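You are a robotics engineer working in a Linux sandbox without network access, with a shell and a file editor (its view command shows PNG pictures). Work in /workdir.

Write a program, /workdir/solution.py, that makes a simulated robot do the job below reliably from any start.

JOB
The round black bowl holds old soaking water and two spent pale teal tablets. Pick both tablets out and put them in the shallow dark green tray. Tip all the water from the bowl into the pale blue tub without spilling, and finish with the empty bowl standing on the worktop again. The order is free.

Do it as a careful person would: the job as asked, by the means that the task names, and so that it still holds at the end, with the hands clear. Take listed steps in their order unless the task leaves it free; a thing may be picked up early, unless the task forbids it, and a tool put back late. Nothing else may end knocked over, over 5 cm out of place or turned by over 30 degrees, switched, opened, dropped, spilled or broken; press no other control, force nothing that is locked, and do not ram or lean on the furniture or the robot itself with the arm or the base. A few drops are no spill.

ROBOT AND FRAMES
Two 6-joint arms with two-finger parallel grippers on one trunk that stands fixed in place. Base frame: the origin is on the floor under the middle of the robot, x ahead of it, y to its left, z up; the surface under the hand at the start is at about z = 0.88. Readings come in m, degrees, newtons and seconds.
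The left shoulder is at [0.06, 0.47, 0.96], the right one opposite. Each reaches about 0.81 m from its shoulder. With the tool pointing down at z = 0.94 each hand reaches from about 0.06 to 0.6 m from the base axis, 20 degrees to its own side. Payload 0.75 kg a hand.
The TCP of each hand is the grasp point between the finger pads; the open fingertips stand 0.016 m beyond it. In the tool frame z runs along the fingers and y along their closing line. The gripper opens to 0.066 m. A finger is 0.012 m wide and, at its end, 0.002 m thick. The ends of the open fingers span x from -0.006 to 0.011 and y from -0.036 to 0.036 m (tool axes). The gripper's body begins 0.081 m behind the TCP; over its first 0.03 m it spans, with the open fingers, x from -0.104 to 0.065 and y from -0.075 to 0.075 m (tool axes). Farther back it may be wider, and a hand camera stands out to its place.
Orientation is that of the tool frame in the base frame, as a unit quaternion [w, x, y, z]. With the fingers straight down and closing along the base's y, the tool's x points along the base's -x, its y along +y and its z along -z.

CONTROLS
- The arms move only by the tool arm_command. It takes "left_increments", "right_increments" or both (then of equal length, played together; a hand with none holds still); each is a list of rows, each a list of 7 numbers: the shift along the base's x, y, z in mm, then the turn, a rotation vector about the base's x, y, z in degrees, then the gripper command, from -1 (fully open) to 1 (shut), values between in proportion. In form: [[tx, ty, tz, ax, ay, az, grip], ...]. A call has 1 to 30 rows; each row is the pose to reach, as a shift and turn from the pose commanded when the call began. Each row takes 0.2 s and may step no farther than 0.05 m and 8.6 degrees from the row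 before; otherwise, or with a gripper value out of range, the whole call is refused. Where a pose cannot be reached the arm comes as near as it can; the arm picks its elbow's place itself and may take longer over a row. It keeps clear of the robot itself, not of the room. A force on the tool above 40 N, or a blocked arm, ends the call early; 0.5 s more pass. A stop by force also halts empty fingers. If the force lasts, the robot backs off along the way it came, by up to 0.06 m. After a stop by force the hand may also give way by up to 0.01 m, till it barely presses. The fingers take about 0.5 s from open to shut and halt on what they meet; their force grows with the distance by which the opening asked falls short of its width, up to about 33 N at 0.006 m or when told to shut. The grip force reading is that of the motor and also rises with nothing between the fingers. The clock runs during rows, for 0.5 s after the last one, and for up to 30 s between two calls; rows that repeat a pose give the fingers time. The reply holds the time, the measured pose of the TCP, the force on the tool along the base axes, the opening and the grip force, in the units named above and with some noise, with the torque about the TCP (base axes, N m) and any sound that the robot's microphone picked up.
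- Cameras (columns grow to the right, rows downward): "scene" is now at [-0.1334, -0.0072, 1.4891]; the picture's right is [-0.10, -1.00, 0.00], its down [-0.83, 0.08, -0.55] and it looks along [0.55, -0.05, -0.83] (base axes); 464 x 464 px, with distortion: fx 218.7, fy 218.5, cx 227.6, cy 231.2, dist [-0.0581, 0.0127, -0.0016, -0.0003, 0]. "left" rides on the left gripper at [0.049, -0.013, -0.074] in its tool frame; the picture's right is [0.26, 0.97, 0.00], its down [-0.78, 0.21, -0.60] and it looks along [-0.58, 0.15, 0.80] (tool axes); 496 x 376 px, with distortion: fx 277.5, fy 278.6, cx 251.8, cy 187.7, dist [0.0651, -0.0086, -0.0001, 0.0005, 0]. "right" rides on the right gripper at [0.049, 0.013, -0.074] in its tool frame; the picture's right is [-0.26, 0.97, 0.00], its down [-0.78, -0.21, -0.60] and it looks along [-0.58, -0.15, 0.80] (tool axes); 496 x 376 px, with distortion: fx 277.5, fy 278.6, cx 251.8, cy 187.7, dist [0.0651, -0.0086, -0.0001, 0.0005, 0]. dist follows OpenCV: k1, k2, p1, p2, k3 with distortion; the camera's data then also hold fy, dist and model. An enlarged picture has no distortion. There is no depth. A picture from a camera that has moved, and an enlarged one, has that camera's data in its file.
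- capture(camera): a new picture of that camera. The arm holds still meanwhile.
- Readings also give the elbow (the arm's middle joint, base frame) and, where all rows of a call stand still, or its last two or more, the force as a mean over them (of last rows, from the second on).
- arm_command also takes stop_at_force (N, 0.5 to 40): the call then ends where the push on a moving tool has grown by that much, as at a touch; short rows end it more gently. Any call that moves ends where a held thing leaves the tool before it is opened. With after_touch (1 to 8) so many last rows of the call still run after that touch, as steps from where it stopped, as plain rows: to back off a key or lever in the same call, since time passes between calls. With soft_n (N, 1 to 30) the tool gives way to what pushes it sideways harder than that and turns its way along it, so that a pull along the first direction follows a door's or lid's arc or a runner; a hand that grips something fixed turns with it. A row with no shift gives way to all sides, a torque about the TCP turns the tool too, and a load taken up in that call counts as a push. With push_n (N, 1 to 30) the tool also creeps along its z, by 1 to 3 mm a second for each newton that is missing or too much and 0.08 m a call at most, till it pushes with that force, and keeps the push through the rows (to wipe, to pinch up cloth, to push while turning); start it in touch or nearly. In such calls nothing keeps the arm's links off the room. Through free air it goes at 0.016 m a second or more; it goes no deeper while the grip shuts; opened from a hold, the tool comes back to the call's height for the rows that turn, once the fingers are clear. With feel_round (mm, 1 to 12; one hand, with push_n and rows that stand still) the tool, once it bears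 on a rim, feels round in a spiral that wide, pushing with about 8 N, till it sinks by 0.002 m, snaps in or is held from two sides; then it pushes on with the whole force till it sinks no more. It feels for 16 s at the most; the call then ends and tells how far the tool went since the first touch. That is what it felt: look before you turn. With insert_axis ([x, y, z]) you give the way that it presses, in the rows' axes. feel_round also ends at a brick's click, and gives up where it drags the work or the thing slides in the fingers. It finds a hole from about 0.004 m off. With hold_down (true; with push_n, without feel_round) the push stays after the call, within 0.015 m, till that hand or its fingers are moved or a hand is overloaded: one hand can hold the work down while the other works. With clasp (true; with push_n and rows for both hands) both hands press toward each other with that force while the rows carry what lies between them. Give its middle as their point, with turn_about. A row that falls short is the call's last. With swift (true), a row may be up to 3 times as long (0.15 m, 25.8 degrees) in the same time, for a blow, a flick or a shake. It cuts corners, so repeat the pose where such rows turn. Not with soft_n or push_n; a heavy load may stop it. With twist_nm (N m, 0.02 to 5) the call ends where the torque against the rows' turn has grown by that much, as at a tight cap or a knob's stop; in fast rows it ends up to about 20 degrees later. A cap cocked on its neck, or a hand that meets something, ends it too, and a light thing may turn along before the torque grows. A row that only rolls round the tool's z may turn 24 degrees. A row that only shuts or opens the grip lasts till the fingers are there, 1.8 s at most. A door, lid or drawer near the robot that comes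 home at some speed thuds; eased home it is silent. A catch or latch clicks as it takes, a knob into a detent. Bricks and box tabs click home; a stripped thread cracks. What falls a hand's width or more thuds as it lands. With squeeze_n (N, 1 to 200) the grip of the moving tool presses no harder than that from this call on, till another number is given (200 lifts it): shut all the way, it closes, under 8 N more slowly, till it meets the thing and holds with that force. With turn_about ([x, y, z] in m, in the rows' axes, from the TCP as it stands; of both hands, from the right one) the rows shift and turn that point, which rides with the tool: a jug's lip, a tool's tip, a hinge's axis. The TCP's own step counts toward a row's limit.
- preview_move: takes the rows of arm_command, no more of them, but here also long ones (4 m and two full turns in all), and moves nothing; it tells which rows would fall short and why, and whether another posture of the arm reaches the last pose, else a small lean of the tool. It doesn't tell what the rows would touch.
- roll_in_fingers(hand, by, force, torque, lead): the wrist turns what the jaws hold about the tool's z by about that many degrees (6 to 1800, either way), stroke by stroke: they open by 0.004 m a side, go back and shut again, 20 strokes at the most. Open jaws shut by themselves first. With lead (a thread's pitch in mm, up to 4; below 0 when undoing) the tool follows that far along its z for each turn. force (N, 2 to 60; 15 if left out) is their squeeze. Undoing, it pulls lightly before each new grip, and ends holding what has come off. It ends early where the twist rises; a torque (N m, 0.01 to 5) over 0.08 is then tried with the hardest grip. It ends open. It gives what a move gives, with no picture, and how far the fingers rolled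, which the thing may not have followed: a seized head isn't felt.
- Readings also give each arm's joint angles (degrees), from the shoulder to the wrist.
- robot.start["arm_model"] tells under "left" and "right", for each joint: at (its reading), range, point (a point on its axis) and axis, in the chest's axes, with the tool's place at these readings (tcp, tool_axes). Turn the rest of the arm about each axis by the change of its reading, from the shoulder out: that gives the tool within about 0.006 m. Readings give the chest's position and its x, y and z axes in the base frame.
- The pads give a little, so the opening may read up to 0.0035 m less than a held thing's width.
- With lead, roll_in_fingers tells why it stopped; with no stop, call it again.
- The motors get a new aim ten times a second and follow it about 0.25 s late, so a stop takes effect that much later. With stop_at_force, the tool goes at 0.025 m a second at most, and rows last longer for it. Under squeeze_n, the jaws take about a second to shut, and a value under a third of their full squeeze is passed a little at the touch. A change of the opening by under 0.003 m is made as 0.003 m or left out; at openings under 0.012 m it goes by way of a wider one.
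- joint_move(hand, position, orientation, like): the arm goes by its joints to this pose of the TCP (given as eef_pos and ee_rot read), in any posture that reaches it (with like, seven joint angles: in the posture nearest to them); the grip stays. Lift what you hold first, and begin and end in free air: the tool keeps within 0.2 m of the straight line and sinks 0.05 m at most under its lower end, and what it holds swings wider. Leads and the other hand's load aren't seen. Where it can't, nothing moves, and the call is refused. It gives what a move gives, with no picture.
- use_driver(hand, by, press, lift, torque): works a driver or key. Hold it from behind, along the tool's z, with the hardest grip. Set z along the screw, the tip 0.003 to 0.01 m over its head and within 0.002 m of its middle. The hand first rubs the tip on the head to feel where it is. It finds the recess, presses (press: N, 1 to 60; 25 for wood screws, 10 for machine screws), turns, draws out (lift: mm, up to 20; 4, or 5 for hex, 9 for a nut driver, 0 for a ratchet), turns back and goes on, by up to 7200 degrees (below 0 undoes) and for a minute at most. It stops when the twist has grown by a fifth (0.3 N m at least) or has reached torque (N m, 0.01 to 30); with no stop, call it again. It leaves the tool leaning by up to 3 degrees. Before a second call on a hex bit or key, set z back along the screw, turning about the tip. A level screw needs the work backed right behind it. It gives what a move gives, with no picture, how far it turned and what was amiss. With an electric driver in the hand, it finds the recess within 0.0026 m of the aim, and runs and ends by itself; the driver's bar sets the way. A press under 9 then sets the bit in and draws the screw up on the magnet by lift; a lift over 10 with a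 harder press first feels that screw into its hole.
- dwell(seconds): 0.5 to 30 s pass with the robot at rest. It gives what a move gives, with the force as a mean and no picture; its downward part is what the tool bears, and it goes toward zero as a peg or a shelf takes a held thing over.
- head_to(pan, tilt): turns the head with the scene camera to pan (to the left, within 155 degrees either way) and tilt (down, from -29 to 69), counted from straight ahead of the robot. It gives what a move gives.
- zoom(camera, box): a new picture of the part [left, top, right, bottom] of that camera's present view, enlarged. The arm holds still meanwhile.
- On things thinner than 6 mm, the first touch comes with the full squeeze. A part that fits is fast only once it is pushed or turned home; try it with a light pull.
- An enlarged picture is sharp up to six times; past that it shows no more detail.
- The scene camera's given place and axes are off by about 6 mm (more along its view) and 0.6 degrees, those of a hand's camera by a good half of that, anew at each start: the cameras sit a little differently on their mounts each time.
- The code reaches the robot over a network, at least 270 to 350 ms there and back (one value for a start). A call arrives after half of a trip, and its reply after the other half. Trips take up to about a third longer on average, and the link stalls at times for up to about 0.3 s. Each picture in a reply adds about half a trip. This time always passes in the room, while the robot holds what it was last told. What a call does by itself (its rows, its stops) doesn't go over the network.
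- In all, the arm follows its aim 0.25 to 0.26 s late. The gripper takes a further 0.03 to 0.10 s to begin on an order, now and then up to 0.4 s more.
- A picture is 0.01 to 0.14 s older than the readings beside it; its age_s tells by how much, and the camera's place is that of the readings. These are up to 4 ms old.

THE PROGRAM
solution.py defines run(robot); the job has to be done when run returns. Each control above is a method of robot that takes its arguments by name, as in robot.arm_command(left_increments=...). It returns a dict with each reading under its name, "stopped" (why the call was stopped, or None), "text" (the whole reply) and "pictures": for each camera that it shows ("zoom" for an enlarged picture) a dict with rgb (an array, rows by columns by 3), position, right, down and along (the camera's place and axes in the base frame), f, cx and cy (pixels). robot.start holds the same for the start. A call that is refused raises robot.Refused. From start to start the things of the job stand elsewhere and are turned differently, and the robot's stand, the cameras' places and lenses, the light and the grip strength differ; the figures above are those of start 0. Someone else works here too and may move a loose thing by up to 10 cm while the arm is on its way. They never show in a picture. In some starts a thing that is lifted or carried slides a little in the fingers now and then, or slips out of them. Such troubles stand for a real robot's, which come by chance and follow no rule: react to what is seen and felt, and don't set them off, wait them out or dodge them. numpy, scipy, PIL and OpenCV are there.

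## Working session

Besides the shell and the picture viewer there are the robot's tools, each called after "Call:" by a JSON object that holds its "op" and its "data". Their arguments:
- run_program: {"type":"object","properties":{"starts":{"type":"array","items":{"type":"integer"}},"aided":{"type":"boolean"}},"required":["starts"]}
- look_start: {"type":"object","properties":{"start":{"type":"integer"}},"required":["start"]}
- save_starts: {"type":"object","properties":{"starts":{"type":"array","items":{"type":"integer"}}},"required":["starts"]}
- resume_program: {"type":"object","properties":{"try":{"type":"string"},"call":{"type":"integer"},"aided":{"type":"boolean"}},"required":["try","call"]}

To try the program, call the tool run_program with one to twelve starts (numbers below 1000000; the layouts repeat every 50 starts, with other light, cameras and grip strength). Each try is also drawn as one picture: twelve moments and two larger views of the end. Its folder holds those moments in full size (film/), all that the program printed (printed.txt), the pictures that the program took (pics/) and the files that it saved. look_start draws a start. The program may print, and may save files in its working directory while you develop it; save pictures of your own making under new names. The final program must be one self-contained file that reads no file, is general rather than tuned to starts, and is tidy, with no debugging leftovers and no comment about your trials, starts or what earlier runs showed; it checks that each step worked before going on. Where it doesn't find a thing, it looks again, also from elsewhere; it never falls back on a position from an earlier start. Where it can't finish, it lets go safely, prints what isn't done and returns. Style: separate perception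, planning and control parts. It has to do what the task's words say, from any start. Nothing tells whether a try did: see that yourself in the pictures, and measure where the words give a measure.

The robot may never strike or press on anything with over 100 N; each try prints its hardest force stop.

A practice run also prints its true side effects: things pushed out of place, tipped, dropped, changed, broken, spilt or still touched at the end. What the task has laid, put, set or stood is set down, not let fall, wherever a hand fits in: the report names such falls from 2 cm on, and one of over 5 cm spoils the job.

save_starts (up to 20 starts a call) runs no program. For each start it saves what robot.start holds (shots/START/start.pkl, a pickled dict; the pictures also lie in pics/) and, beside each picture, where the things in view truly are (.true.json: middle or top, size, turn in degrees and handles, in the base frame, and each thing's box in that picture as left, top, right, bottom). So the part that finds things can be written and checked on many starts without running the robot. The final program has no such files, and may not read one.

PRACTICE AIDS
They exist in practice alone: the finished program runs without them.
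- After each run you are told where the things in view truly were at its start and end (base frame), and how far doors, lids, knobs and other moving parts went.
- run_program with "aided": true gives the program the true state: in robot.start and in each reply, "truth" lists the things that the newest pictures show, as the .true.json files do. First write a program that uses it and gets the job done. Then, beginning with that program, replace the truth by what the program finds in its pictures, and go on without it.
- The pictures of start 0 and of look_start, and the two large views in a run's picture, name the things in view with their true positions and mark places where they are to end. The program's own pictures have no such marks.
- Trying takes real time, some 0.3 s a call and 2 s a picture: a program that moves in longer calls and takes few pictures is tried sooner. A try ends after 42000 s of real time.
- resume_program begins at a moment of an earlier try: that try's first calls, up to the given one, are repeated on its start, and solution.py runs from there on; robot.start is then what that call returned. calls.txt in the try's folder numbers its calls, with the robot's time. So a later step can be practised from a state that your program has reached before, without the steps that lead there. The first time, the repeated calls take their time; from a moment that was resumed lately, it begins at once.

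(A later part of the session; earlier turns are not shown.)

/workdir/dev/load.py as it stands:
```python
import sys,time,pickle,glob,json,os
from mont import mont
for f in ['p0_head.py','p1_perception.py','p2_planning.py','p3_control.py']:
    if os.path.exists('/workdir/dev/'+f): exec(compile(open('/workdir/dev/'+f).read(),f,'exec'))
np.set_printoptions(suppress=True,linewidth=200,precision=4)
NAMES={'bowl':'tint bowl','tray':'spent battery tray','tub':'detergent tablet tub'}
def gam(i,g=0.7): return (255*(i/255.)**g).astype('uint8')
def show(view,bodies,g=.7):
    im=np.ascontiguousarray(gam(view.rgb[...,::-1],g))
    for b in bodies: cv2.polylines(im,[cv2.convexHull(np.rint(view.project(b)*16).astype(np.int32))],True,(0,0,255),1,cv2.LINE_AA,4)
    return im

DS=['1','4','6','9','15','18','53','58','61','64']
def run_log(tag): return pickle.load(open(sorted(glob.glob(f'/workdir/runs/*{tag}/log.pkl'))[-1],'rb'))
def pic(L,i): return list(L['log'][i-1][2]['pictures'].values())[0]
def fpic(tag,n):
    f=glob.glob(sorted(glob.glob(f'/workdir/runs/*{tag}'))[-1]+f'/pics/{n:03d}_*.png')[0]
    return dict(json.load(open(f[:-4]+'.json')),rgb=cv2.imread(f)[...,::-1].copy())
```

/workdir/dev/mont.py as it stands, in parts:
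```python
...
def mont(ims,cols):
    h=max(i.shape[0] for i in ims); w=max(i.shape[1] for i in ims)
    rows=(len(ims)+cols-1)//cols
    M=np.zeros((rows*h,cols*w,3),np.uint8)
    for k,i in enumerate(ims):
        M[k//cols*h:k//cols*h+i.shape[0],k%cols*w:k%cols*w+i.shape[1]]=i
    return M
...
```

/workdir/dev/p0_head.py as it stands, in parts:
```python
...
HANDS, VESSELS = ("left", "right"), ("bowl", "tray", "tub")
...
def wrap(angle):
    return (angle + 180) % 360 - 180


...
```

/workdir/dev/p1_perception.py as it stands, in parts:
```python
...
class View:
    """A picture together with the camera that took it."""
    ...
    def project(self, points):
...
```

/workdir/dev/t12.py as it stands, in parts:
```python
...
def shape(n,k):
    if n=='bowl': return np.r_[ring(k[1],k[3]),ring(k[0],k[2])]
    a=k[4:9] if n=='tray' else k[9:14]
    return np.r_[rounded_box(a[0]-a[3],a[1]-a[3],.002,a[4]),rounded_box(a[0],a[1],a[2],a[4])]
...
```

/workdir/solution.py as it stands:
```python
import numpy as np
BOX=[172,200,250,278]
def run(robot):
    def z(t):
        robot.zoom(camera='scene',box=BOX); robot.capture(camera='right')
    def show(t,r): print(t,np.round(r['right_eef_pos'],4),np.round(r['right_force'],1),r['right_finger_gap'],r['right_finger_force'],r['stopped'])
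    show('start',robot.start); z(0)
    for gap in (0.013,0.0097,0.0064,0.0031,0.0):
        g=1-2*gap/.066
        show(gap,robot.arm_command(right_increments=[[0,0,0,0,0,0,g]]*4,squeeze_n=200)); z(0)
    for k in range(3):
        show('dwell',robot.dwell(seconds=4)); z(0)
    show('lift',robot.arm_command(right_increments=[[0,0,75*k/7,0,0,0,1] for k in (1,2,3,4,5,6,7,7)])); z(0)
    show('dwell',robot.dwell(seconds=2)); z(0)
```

```bash
cd /workdir/dev; ls ../runs | tail -5; ls ../runs/045_start28/pics; cat > t78.py <<'E'
from load import *
tag=sys.argv[1]; d=sorted(glob.glob(f'/workdir/runs/*{tag}'))[-1]; cam=sys.argv[2] if len(sys.argv)>2 else 'zoom'
fs=sorted(glob.glob(d+f'/pics/*{cam}.png')); ims=[]
for f in fs[-12:]:
    im=gam(cv2.imread(f),.55); im=cv2.resize(im,None,fx=460/im.shape[1],fy=460/im.shape[1]); cv2.putText(im,os.path.basename(f)[:3],(5,25),0,.9,(0,255,255),2); ims.append(im)
cv2.imwrite('v.png',mont(ims,4))
E
python t78.py 045_start28
```

```text
044_start28
044_start29
044_start30
044_start31
045_start28
187_zoom.json
187_zoom.png
188_right.json
188_right.png
190_zoom.json
190_zoom.png
192_right.json
192_right.png
194_zoom.json
194_zoom.png
195_right.json
195_right.png
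197_zoom.json
197_zoom.png
198_right.json
198_right.png
200_zoom.json
200_zoom.png
201_right.json
201_right.png
203_zoom.json
203_zoom.png
204_right.json
204_right.png
207_zoom.json
207_zoom.png
208_right.json
208_right.png
210_zoom.json
210_zoom.png
211_right.json
211_right.png
213_zoom.json
213_zoom.png
214_right.json
214_right.png
217_zoom.json
217_zoom.png
218_right.json
218_right.png
220_zoom.json
220_zoom.png
221_right.json
221_right.png
```

View /workdir/dev/v.png

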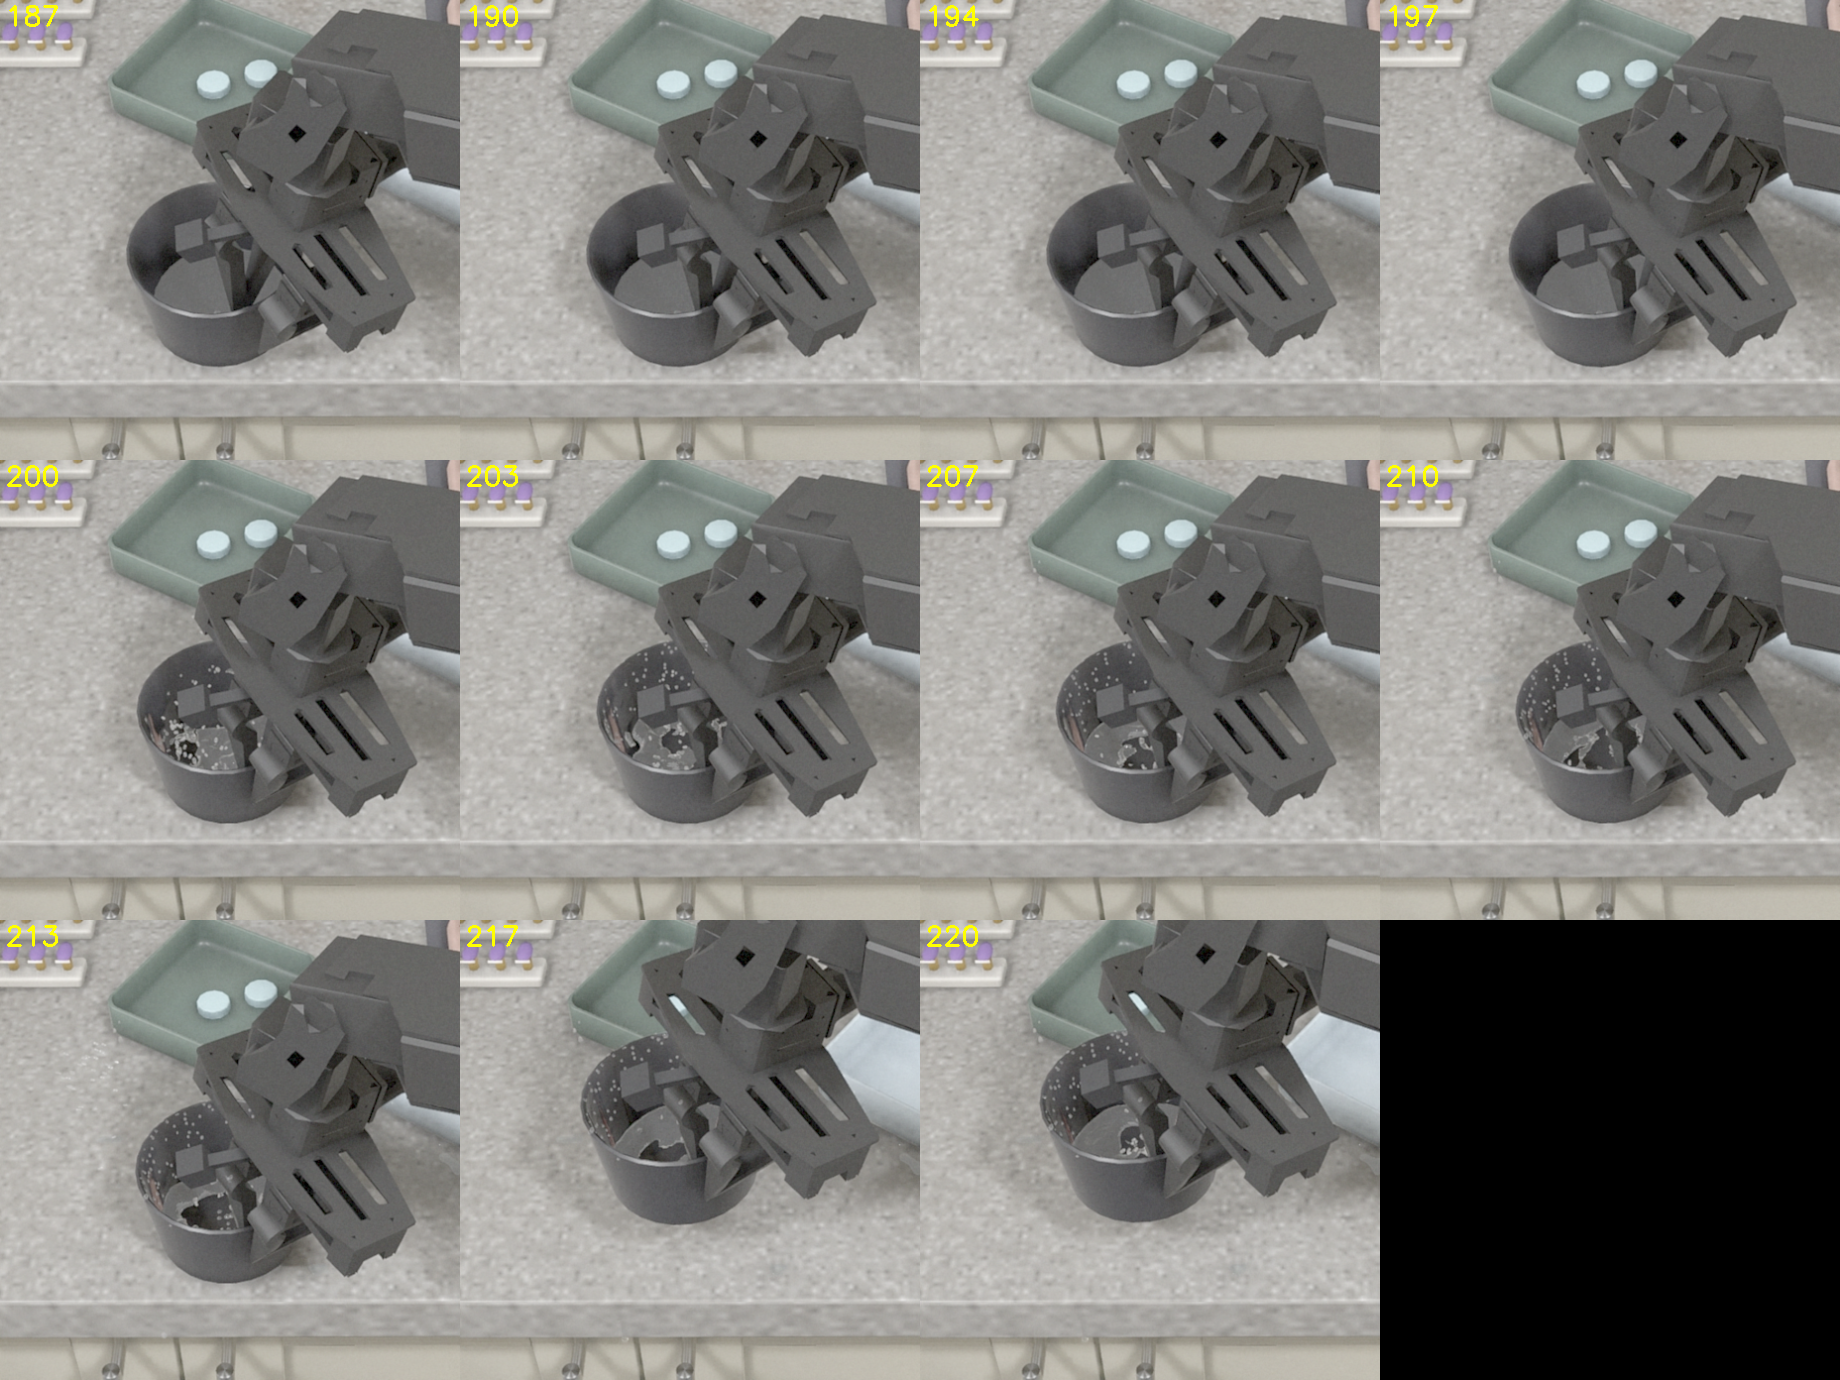

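```bash
cd /workdir/dev
cat > xh.py <<'E'
import numpy as np,cv2
from scipy.spatial.transform import Rotation
BOX=[172,200,250,278]
class X:
    def __init__(s,r,hand='right'): s.r,s.h,s.g,s.last=r,hand,1-2*.026/.066,r.start; s.prev=None
    def pic(s):
        o=s.r.zoom(camera='scene',box=BOX); s.truth=o.get('truth'); return cv2.GaussianBlur(o['pictures']['zoom']['rgb'].astype('float32').mean(-1),(0,0),1)
    def act(s):
        a,b=s.pic(),s.pic(); return int((np.abs(a-b)[120:340,110:290]>14).sum())
    def bowl(s):
        t=[t for t in s.truth or [] if 'bowl' in t['name']]
        return t and (np.round(np.array(t[0]['middle'])*1000,1).tolist(),t[0].get('turn',t[0].get('turned')))
    def show(s,t):
        a=s.act(); r=s.last; h=s.h
        print(t,'act',a,s.bowl(),'gap',r[h+'_finger_gap'],'F',r[h+'_finger_force'],np.round(r[h+'_force']).tolist(),r['stopped'] or '')
    def cmd(s,rows,**k): s.last=s.r.arm_command(**{s.h+'_increments':[[*map(float,w),s.g] for w in rows]},**k)
    def gap(s,gap,n=4,**k): s.g=1-2*gap/.066; s.cmd([[0]*6]*n,**k)
    def move(s,d,n,**k): s.cmd([np.array(d,float)*min(i,n)/n for i in range(1,n+2)],**k)
    def watch(s,t,n,dt=2):
        out=[]
        for _ in range(n): s.last=s.r.dwell(seconds=dt); out.append(s.act())
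        print(t,out,s.bowl())
E
cat > x1.py <<'E'
def run(robot):
    x=X(robot); x.show('start'); print({k:v for k,v in [t for t in x.truth if 'bowl' in t['name']][0].items() if k!='box'})
    for g in (.013,.0097,.0064): x.gap(g,squeeze_n=200)
    x.show(6.4); x.gap(.0031); x.show(3.1)
    x.gap(.0064); x.gap(.013); x.watch('let go',8)
    x.move([0,0,0,0,0,7],6); x.show('turned')
    for g in (.0097,.0064): x.gap(g,squeeze_n=200)
    x.show(6.4); x.gap(.0031); x.show(3.1); x.gap(0); x.move([0,0,28,0,0,0],6); x.watch('lifted',8)
E
cat xh.py x1.py > ../solution.py
```

```text
(no output)
```

Call:
{"op": "resume_program", "data": {"try": "044_start28", "call": 153, "aided": true}}

```text
start 28: the program crashed; ended at 240 s after 2 calls; force stops 0; side effects: none; picture: runs/046_start28/film.png
truly, at the start (base frame, m): cleaning tablet middle [0.33, 0.071, 0.888], turned 169.0 degrees; spent battery tray middle [0.541, 0.078, 0.895], turned 60.0 degrees; cleaning tablet middle [0.362, 0.065, 0.888], turned 169.0 degrees; tint bowl middle [0.346, 0.068, 0.91], turned 169.0 degrees; detergent tablet tub middle [0.459, -0.108, 0.897], turned 54.0 degrees; press-on nail holder middle [0.578, 0.23, 0.894], turned -90.0 degrees; heated hair brush middle [0.598, -0.23, 0.901], turned -90.0 degrees; heat mat middle [0.598, -0.23, 0.881], turned -90.0 degrees
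truly, at the end (base frame, m): cleaning tablet middle [0.551, 0.046, 0.887], turned 103.0 degrees; spent battery tray middle [0.541, 0.078, 0.895], turned 60.0 degrees; cleaning tablet middle [0.54, 0.079, 0.887], turned 149.0 degrees; tint bowl middle [0.342, 0.063, 0.91], turned 169.0 degrees; detergent tablet tub middle [0.459, -0.108, 0.897], turned 54.0 degrees; press-on nail holder middle [0.578, 0.23, 0.894], turned -90.0 degrees; heated hair brush middle [0.598, -0.23, 0.901], turned -90.0 degrees; press-on nail holder middle [0.633, 0.23, 0.894], turned -90.0 degrees; nail lamp start button middle [0.593, 0.365, 0.968], slid to -0.0 (shut 0.0, open 0.003); heat mat middle [0.598, -0.23, 0.881], turned -90.0 degrees; powder compact lid middle [0.703, -0.02, 0.895], turned to -0.0 degrees (shut 0.0, open 125.0); nail polish cap middle [0.596, 0.565, 0.936], turned -63.0 degrees; powder compact middle [0.703, -0.02, 0.885], turned -82.0 degrees; nail polish cap middle [0.608, 0.61, 0.936], turned -72.0 degrees; nail polish bottle middle [0.596, 0.565, 0.905], turned -63.0 degrees; nail lamp middle [0.623, 0.41, 0.922], turned -90.0 degrees
truly, parts that move: nail lamp start button slides from 0 (shut) to 3 (open) mm: -0 at the start, -0 to -0 on the way, -0 at the end; powder compact lid turns from 0 (shut) to 125 (open) degrees: -0 at the start, -0 to -0 on the way, -0 at the end
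Traceback (most recent call last):
  File "solution.py", line 24, in run
    x=X(robot); x.show('start'); print({k:v for k,v in [t for t in x.truth if 'bowl' in t['name']][0].items() if k!='box'})
                ~~~~~~^^^^^^^^^
  File "solution.py", line 15, in show
    print(t,'act',a,s.bowl(),'gap',r[h+'_finger_gap'],'F',r[h+'_finger_force'],np.round(r[h+'_force']).tolist(),r['stopped'] or '')
                    ~~~~~~^^
  File "solution.py", line 12, in bowl
    return t and (np.round(np.array(t[0]['middle'])*1000,1).tolist(),t[0].get('turn',t[0].get('turned')))
                                    ~~~~^^^^^^^^^^
KeyError: 'middle'
```

```bash
cd /workdir/dev; python - <<'E'
from load import *
L=run_log('043_start100')
for n,k,o in L['log'][::-1]:
    if o.get('truth'):
        print([t for t in o['truth'] if 'bowl' in t['name']]); break
E
cat t66.py
```

```text
[{'name': 'tint bowl', 'centre': [0.334, 0.097, 0.91], 'size': [0.104, 0.099, 0.06], 'yaw': 179.0, 'tilt': 0, 'foot_top_z': [0.88, 0.94]}]
# per bowl pinch: lean, gap, true tilt when carried, max tilt, bowl shift at the pinch, bowl-in-tool change at the end
from load import *
for tag in sys.argv[1:]:
    L=run_log(tag); G=L['log']; B=lambda o:next((t for t in o.get('truth',[]) if t['name']=='tint bowl'),None)
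    for i,(n,k,o) in enumerate(G):
        if n=='dwell' and k['seconds']>10:
            h=min(HANDS,key=lambda h:o[h+'_finger_gap']); j=i
            while not(G[j][0]=='arm_command' and G[j][2][h+'_finger_gap']>.02): j-=1
            b0,b1=B(G[j][2]),B(o); p=read_pose(o,h); rel=p.inverse().apply(np.array(b1['centre'])); T=[]; R=[]
            for n2,k2,o2 in G[i:]:
                if h+'_eef_pos' in o2 and B(o2):
                    if o2[h+'_finger_gap']>o[h+'_finger_gap']+.002 or o2[h+'_finger_force']<3: break
                    T.append(B(o2)['tilt']); R.append(read_pose(o2,h).inverse().apply(np.array(B(o2)['centre']))-rel)
            print(tag.replace('_start','/'),i+1,h[0],'lean %3.0f gap %.1f F%.0f'%(lean_of(p),o[h+'_finger_gap']*1000,o[h+'_finger_force']),'moved %.0f t%d'%(np.linalg.norm(np.subtract(b1['centre'],b0['centre']))*1000,b1['tilt']),'carry t',T[3:6],'max',max(T),'end',T[-1],(R[-1]*1000).round().astype(int))
```

```bash
cd /workdir/dev; sed -i "s/return t and (np.round.*/return t and (t[0]['centre'],t[0]['yaw'],t[0]['tilt'])/" xh.py; sed -i "s/; print({k:v.*//" x1.py; cat xh.py x1.py > ../solution.py; python -m py_compile ../solution.py && echo ok
```

```text
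ok
```

Call:
{"op": "resume_program", "data": {"try": "044_start28", "call": 153, "aided": true}}

```text
start 28: the program ran to its end; ended at 330 s after 72 calls; force stops 0; side effects: spilled 22 ml or g; tint bowl is still touched; something was spilt; picture: runs/047_start28/film.png
truly, at the start (base frame, m): cleaning tablet middle [0.33, 0.071, 0.888], turned 169.0 degrees; spent battery tray middle [0.541, 0.078, 0.895], turned 60.0 degrees; cleaning tablet middle [0.362, 0.065, 0.888], turned 169.0 degrees; tint bowl middle [0.346, 0.068, 0.91], turned 169.0 degrees; detergent tablet tub middle [0.459, -0.108, 0.897], turned 54.0 degrees; press-on nail holder middle [0.578, 0.23, 0.894], turned -90.0 degrees; heated hair brush middle [0.598, -0.23, 0.901], turned -90.0 degrees; heat mat middle [0.598, -0.23, 0.881], turned -90.0 degrees
truly, at the end (base frame, m): cleaning tablet middle [0.551, 0.046, 0.887], turned 103.0 degrees; spent battery tray middle [0.541, 0.078, 0.895], turned 60.0 degrees; cleaning tablet middle [0.54, 0.079, 0.887], turned 149.0 degrees; tint bowl middle [0.341, 0.062, 0.93], turned 170.0 degrees; detergent tablet tub middle [0.459, -0.108, 0.897], turned 54.0 degrees; press-on nail holder middle [0.578, 0.23, 0.894], turned -90.0 degrees; heated hair brush middle [0.598, -0.23, 0.901], turned -90.0 degrees; nail lamp start button middle [0.593, 0.365, 0.968], slid to -0.0 (shut 0.0, open 0.003); press-on nail holder middle [0.633, 0.23, 0.894], turned -90.0 degrees; heat mat middle [0.598, -0.23, 0.881], turned -90.0 degrees; nail polish cap middle [0.596, 0.565, 0.936], turned -63.0 degrees; powder compact lid middle [0.703, -0.02, 0.895], turned to -0.0 degrees (shut 0.0, open 125.0); nail polish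 cap middle [0.608, 0.61, 0.936], turned -72.0 degrees; nail polish bottle middle [0.596, 0.565, 0.905], turned -63.0 degrees; nail lamp middle [0.623, 0.41, 0.922], turned -90.0 degrees; nail polish cap middle [0.596, 0.655, 0.936], turned -81.0 degrees
truly, parts that move: nail lamp start button slides from 0 (shut) to 3 (open) mm: -0 at the start, -0 to -0 on the way, -0 at the end; powder compact lid turns from 0 (shut) to 125 (open) degrees: -0 at the start, -0 to -0 on the way, -0 at the end
start act 0 ([0.342, 0.063, 0.91], 169.0, 0) gap 0.026 F 0.1 [3.0, 7.0, 6.0] 
6.4 act 0 ([0.342, 0.062, 0.91], 168.0, 0) gap 0.0059 F 0.1 [-2.0, -2.0, 1.0] 
3.1 act 2537 ([0.345, 0.058, 0.91], 161.0, 0) gap 0.0033 F 2.4 [-2.0, -3.0, 0.0] 
let go [1705, 1949, 1629, 1625, 2149, 2156, 2297, 3092] ([0.345, 0.058, 0.91], 161.0, 0)
turned act 206 ([0.345, 0.058, 0.91], 161.0, 0) gap 0.0132 F 0.1 [-10.0, -18.0, -3.0] 
6.4 act 1086 ([0.342, 0.057, 0.91], 161.0, 0) gap 0.0066 F 0.3 [2.0, 4.0, 4.0] 
3.1 act 3129 ([0.339, 0.064, 0.91], 171.0, 0) gap 0.0035 F 2.2 [-6.0, -12.0, 1.0] 
lifted [1353, 2, 1, 0, 0, 0, 8, 0] ([0.341, 0.062, 0.93], 170.0, 2)
```

```bash
cd /workdir/dev
cat > x2.py <<'E'
def run(robot):
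    x=X(robot)
    for g in (.013,.0097,.0064): x.gap(g,squeeze_n=200)
    for tw in (9,-9,None):
        x.gap(.0031); x.show(3.1); x.gap(0); x.move([0,0,28,0,0,0],6); x.watch('lifted',7,1)
        if tw is None: break
        x.move([0,0,-12,0,0,0],4)
        for _ in range(6):
            if x.last['right_eef_pos'][2]<.9155: break
            x.move([0,0,-4,0,0,0],2)
        x.gap(.0031); x.gap(.0064); x.show('down'); x.move([0,0,0,0,0,tw],6); x.show('turned')
E
cat xh.py x2.py > ../solution.py
```

```text
(no output)
```

Call:
{"op": "resume_program", "data": {"try": "044_start28", "call": 153, "aided": true}}

```text
start 28: the program ran to its end; ended at 359 s after 106 calls; force stops 0; side effects: tint bowl is still touched; picture: runs/048_start28/film.png
truly, at the start (base frame, m): cleaning tablet middle [0.33, 0.071, 0.888], turned 169.0 degrees; spent battery tray middle [0.541, 0.078, 0.895], turned 60.0 degrees; cleaning tablet middle [0.362, 0.065, 0.888], turned 169.0 degrees; tint bowl middle [0.346, 0.068, 0.91], turned 169.0 degrees; detergent tablet tub middle [0.459, -0.108, 0.897], turned 54.0 degrees; press-on nail holder middle [0.578, 0.23, 0.894], turned -90.0 degrees; heated hair brush middle [0.598, -0.23, 0.901], turned -90.0 degrees; heat mat middle [0.598, -0.23, 0.881], turned -90.0 degrees
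truly, at the end (base frame, m): cleaning tablet middle [0.551, 0.046, 0.887], turned 103.0 degrees; spent battery tray middle [0.541, 0.078, 0.895], turned 60.0 degrees; cleaning tablet middle [0.54, 0.079, 0.887], turned 149.0 degrees; tint bowl middle [0.343, 0.058, 0.93], turned 161.0 degrees; detergent tablet tub middle [0.459, -0.108, 0.897], turned 54.0 degrees; press-on nail holder middle [0.578, 0.23, 0.894], turned -90.0 degrees; heated hair brush middle [0.598, -0.23, 0.901], turned -90.0 degrees; nail lamp start button middle [0.593, 0.365, 0.968], slid to -0.0 (shut 0.0, open 0.003); press-on nail holder middle [0.633, 0.23, 0.894], turned -90.0 degrees; heat mat middle [0.598, -0.23, 0.881], turned -90.0 degrees; powder compact lid middle [0.703, -0.02, 0.895], turned to -0.0 degrees (shut 0.0, open 125.0); nail polish cap middle [0.596, 0.565, 0.936], turned -63.0 degrees; powder compact middle [0.703, -0.02, 0.885], turned -82.0 degrees; nail polish cap middle [0.608, 0.61, 0.936], turned -72.0 degrees; nail polish bottle middle [0.596, 0.565, 0.905], turned -63.0 degrees; nail lamp middle [0.623, 0.41, 0.922], turned -90.0 degrees
truly, parts that move: nail lamp start button slides from 0 (shut) to 3 (open) mm: -0 at the start, -0 to -0 on the way, -0 at the end; powder compact lid turns from 0 (shut) to 125 (open) degrees: -0 at the start, -0 to -0 on the way, -0 at the end
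3.1 act 0 ([0.345, 0.058, 0.91], 161.0, 0) gap 0.0042 F 0.0 [-2.0, -4.0, -1.0] 
lifted [0, 0, 0, 0, 0, 0, 0] ([0.344, 0.058, 0.929], 161.0, 1)
down act 0 ([0.346, 0.059, 0.91], 161.0, 0) gap 0.0062 F 0.1 [0.0, 2.0, 4.0] 
turned act 0 ([0.343, 0.058, 0.91], 160.0, 0) gap 0.0062 F 0.0 [-3.0, -6.0, 2.0] 
3.1 act 0 ([0.339, 0.064, 0.91], 169.0, 0) gap 0.0031 F 0.1 [-1.0, -2.0, 3.0] 
lifted [2, 0, 0, 0, 0, 0, 0] ([0.339, 0.064, 0.929], 170.0, 0)
down act 0 ([0.34, 0.066, 0.91], 168.0, 0) gap 0.0064 F 0.3 [-3.0, -7.0, 1.0] 
turned act 0 ([0.342, 0.061, 0.91], 165.0, 0) gap 0.0066 F 0.2 [3.0, 5.0, 3.0] 
3.1 act 1821 ([0.345, 0.057, 0.91], 160.0, 0) gap 0.0033 F 1.5 [5.0, 10.0, 4.0] 
lifted [7, 0, 0, 0, 0, 0, 0] ([0.343, 0.058, 0.929], 161.0, 0)
```

```bash
cd /workdir/dev
cat > x3.py <<'E'
def run(robot):
    x=X(robot); import time
    for g in (.013,.0097): x.gap(g,squeeze_n=200)
    V=[(.0031,200),(0,1),(.0031,1),(0,6)]
    for i in range(24):
        g,sq=V[(i+i//4)%4]; x.pic(); y0=x.bowl()[1]
        x.gap(.0064,squeeze_n=200); t=x.last['clock']; x.gap(g,squeeze_n=sq); r=x.last; a=x.act(); y1=x.bowl()[1]
        x.gap(0,squeeze_n=200); F=x.last['right_finger_force']; x.move([0,0,20,0,0,0],4); w=[x.act()]; z=x.bowl()[0][2]
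        while w[-1]>30 and len(w)<10: robot.dwell(seconds=1); w.append(x.act())
        print(g,sq,'dt%.1f'%(r['clock']-t),'turn',y1-y0,'gap',r['right_finger_gap'],'F',r['right_finger_force'],'act',a,'|',F,z,w,flush=True)
        for _ in range(8):
            if x.last['right_eef_pos'][2]<.9155: break
            x.move([0,0,-5,0,0,0],2)
        for g in (.0031,.0064,.0097): x.gap(g)
        a=x.act()
        if a>30: print('   open act',a)
        x.move([0,0,0,0,0,10*(-1)**i],6)
E
cat xh.py x3.py > ../solution.py
```

```text
(no output)
```

Call:
{"op": "resume_program", "data": {"try": "044_start28", "call": 153, "aided": true}}

```text
start 28: the program ran to its end; ended at 965 s after 597 calls; force stops 0; side effects: spilled 20 ml or g; tint bowl is still touched; something was spilt; picture: runs/049_start28/film.png
truly, at the start (base frame, m): cleaning tablet middle [0.33, 0.071, 0.888], turned 169.0 degrees; spent battery tray middle [0.541, 0.078, 0.895], turned 60.0 degrees; cleaning tablet middle [0.362, 0.065, 0.888], turned 169.0 degrees; tint bowl middle [0.346, 0.068, 0.91], turned 169.0 degrees; detergent tablet tub middle [0.459, -0.108, 0.897], turned 54.0 degrees; press-on nail holder middle [0.578, 0.23, 0.894], turned -90.0 degrees; heated hair brush middle [0.598, -0.23, 0.901], turned -90.0 degrees; heat mat middle [0.598, -0.23, 0.881], turned -90.0 degrees
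truly, at the end (base frame, m): cleaning tablet middle [0.551, 0.046, 0.887], turned 103.0 degrees; spent battery tray middle [0.541, 0.078, 0.895], turned 60.0 degrees; cleaning tablet middle [0.54, 0.079, 0.887], turned 149.0 degrees; tint bowl middle [0.34, 0.063, 0.91], turned -148.0 degrees; detergent tablet tub middle [0.459, -0.108, 0.897], turned 54.0 degrees; press-on nail holder middle [0.578, 0.23, 0.894], turned -90.0 degrees; heated hair brush middle [0.598, -0.23, 0.901], turned -90.0 degrees; press-on nail holder middle [0.633, 0.23, 0.894], turned -90.0 degrees; nail lamp start button middle [0.593, 0.365, 0.968], slid to -0.0 (shut 0.0, open 0.003); heat mat middle [0.598, -0.23, 0.881], turned -90.0 degrees; powder compact lid middle [0.703, -0.02, 0.895], turned to -0.0 degrees (shut 0.0, open 125.0); powder compact middle [0.703, -0.02, 0.885], turned -82.0 degrees; nail polish cap middle [0.596, 0.565, 0.936], turned -63.0 degrees; nail polish cap middle [0.608, 0.61, 0.936], turned -72.0 degrees; nail polish bottle middle [0.596, 0.565, 0.905], turned -63.0 degrees; nail lamp middle [0.623, 0.41, 0.922], turned -90.0 degrees
truly, parts that move: nail lamp start button slides from 0 (shut) to 3 (open) mm: -0 at the start, -0 to -0 on the way, -0 at the end; powder compact lid turns from 0 (shut) to 125 (open) degrees: -0 at the start, -0 to -0 on the way, -0 at the end
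0.0031 200 dt1.7 turn -8.0 gap 0.0042 F 0.0 act 35 | 24.0 0.919 [6]
0 1 dt1.9 turn 10.0 gap 0.0026 F 9.9 act 1394 | 10.1 0.921 [1392, 752, 0]
0.0031 1 dt1.8 turn -4.0 gap 0.0055 F 2.9 act 0 | 23.5 0.918 [1]
0 6 dt1.9 turn -348.0 gap 0.0048 F 7.3 act 37 | 24.6 0.923 [40, 0]
0 1 dt1.9 turn 353.0 gap 0.0059 F 3.1 act 0 | 24.3 0.921 [7]
   open act 50
0.0031 1 dt1.7 turn 0.0 gap 0.0062 F 0.5 act 0 | 23.4 0.924 [30]
0 6 dt1.9 turn 353.0 gap 0.0055 F 7.8 act 438 | 23.9 0.922 [0]
0.0031 200 dt1.8 turn -350.0 gap 0.0051 F 7.7 act 52 | 23.7 0.925 [1]
0.0031 1 dt1.8 turn 353.0 gap 0.0057 F 2.4 act 0 | 24.1 0.92 [3]
0 6 dt2.2 turn 15.0 gap 0.0033 F 7.7 act 884 | 24.1 0.926 [676, 1542, 565, 0]
0.0031 200 dt2.9 turn -11.0 gap 0.0035 F 0.9 act 0 | 23.9 0.919 [0]
0 1 dt1.9 turn 11.0 gap 0.0029 F 2.4 act 2399 | 23.9 0.921 [1569, 664, 2]
0 6 dt1.8 turn -10.0 gap 0.0026 F 7.9 act 0 | 24.3 0.921 [2]
0.0031 200 dt1.9 turn 10.0 gap 0.0031 F 1.0 act 3077 | 23.8 0.919 [25]
0 1 dt1.7 turn -10.0 gap 0.0029 F 3.1 act 615 | 23.7 0.92 [7]
0.0031 1 dt2.0 turn 11.0 gap 0.0035 F 0.1 act 2213 | 24.3 0.922 [486, 12]
0.0031 200 dt2.5 turn -8.0 gap 0.0022 F 24.1 act 7 | 24.1 0.922 [17]
0 1 dt1.9 turn 12.0 gap 0.0029 F 2.7 act 1400 | 23.4 0.922 [478, 2]
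   open act 2797
0.0031 1 dt2.2 turn -8.0 gap 0.0035 F 2.3 act 10 | 2.3 0.916 [4]
   open act 2384
0 6 dt1.9 turn 10.0 gap 0.0026 F 7.6 act 2570 | 24.3 0.923 [3436, 756, 2394, 3202, 1733, 1269, 300, 2]
   open act 274
0 1 dt1.9 turn -5.0 gap 0.0048 F 2.4 act 1761 | 24.4 0.917 [107, 1968, 354, 300, 2046, 1264, 1358, 805, 428, 831]
   open act 1792
0.0031 1 dt1.9 turn 13.0 gap 0.0044 F 2.2 act 1168 | 24.5 0.92 [614, 147, 382, 1002, 243, 409, 136, 67, 76, 78]
0 6 dt1.8 turn 1.0 gap 0.0044 F 7.8 act 299 | 24.4 0.916 [71, 189, 18]
   open act 32
0.0031 200 dt2.1 turn 10.0 gap 0.0044 F 3.2 act 2467 | 23.7 0.921 [115, 101, 881, 71, 77, 284, 190, 131, 89, 11]
   open act 48
```

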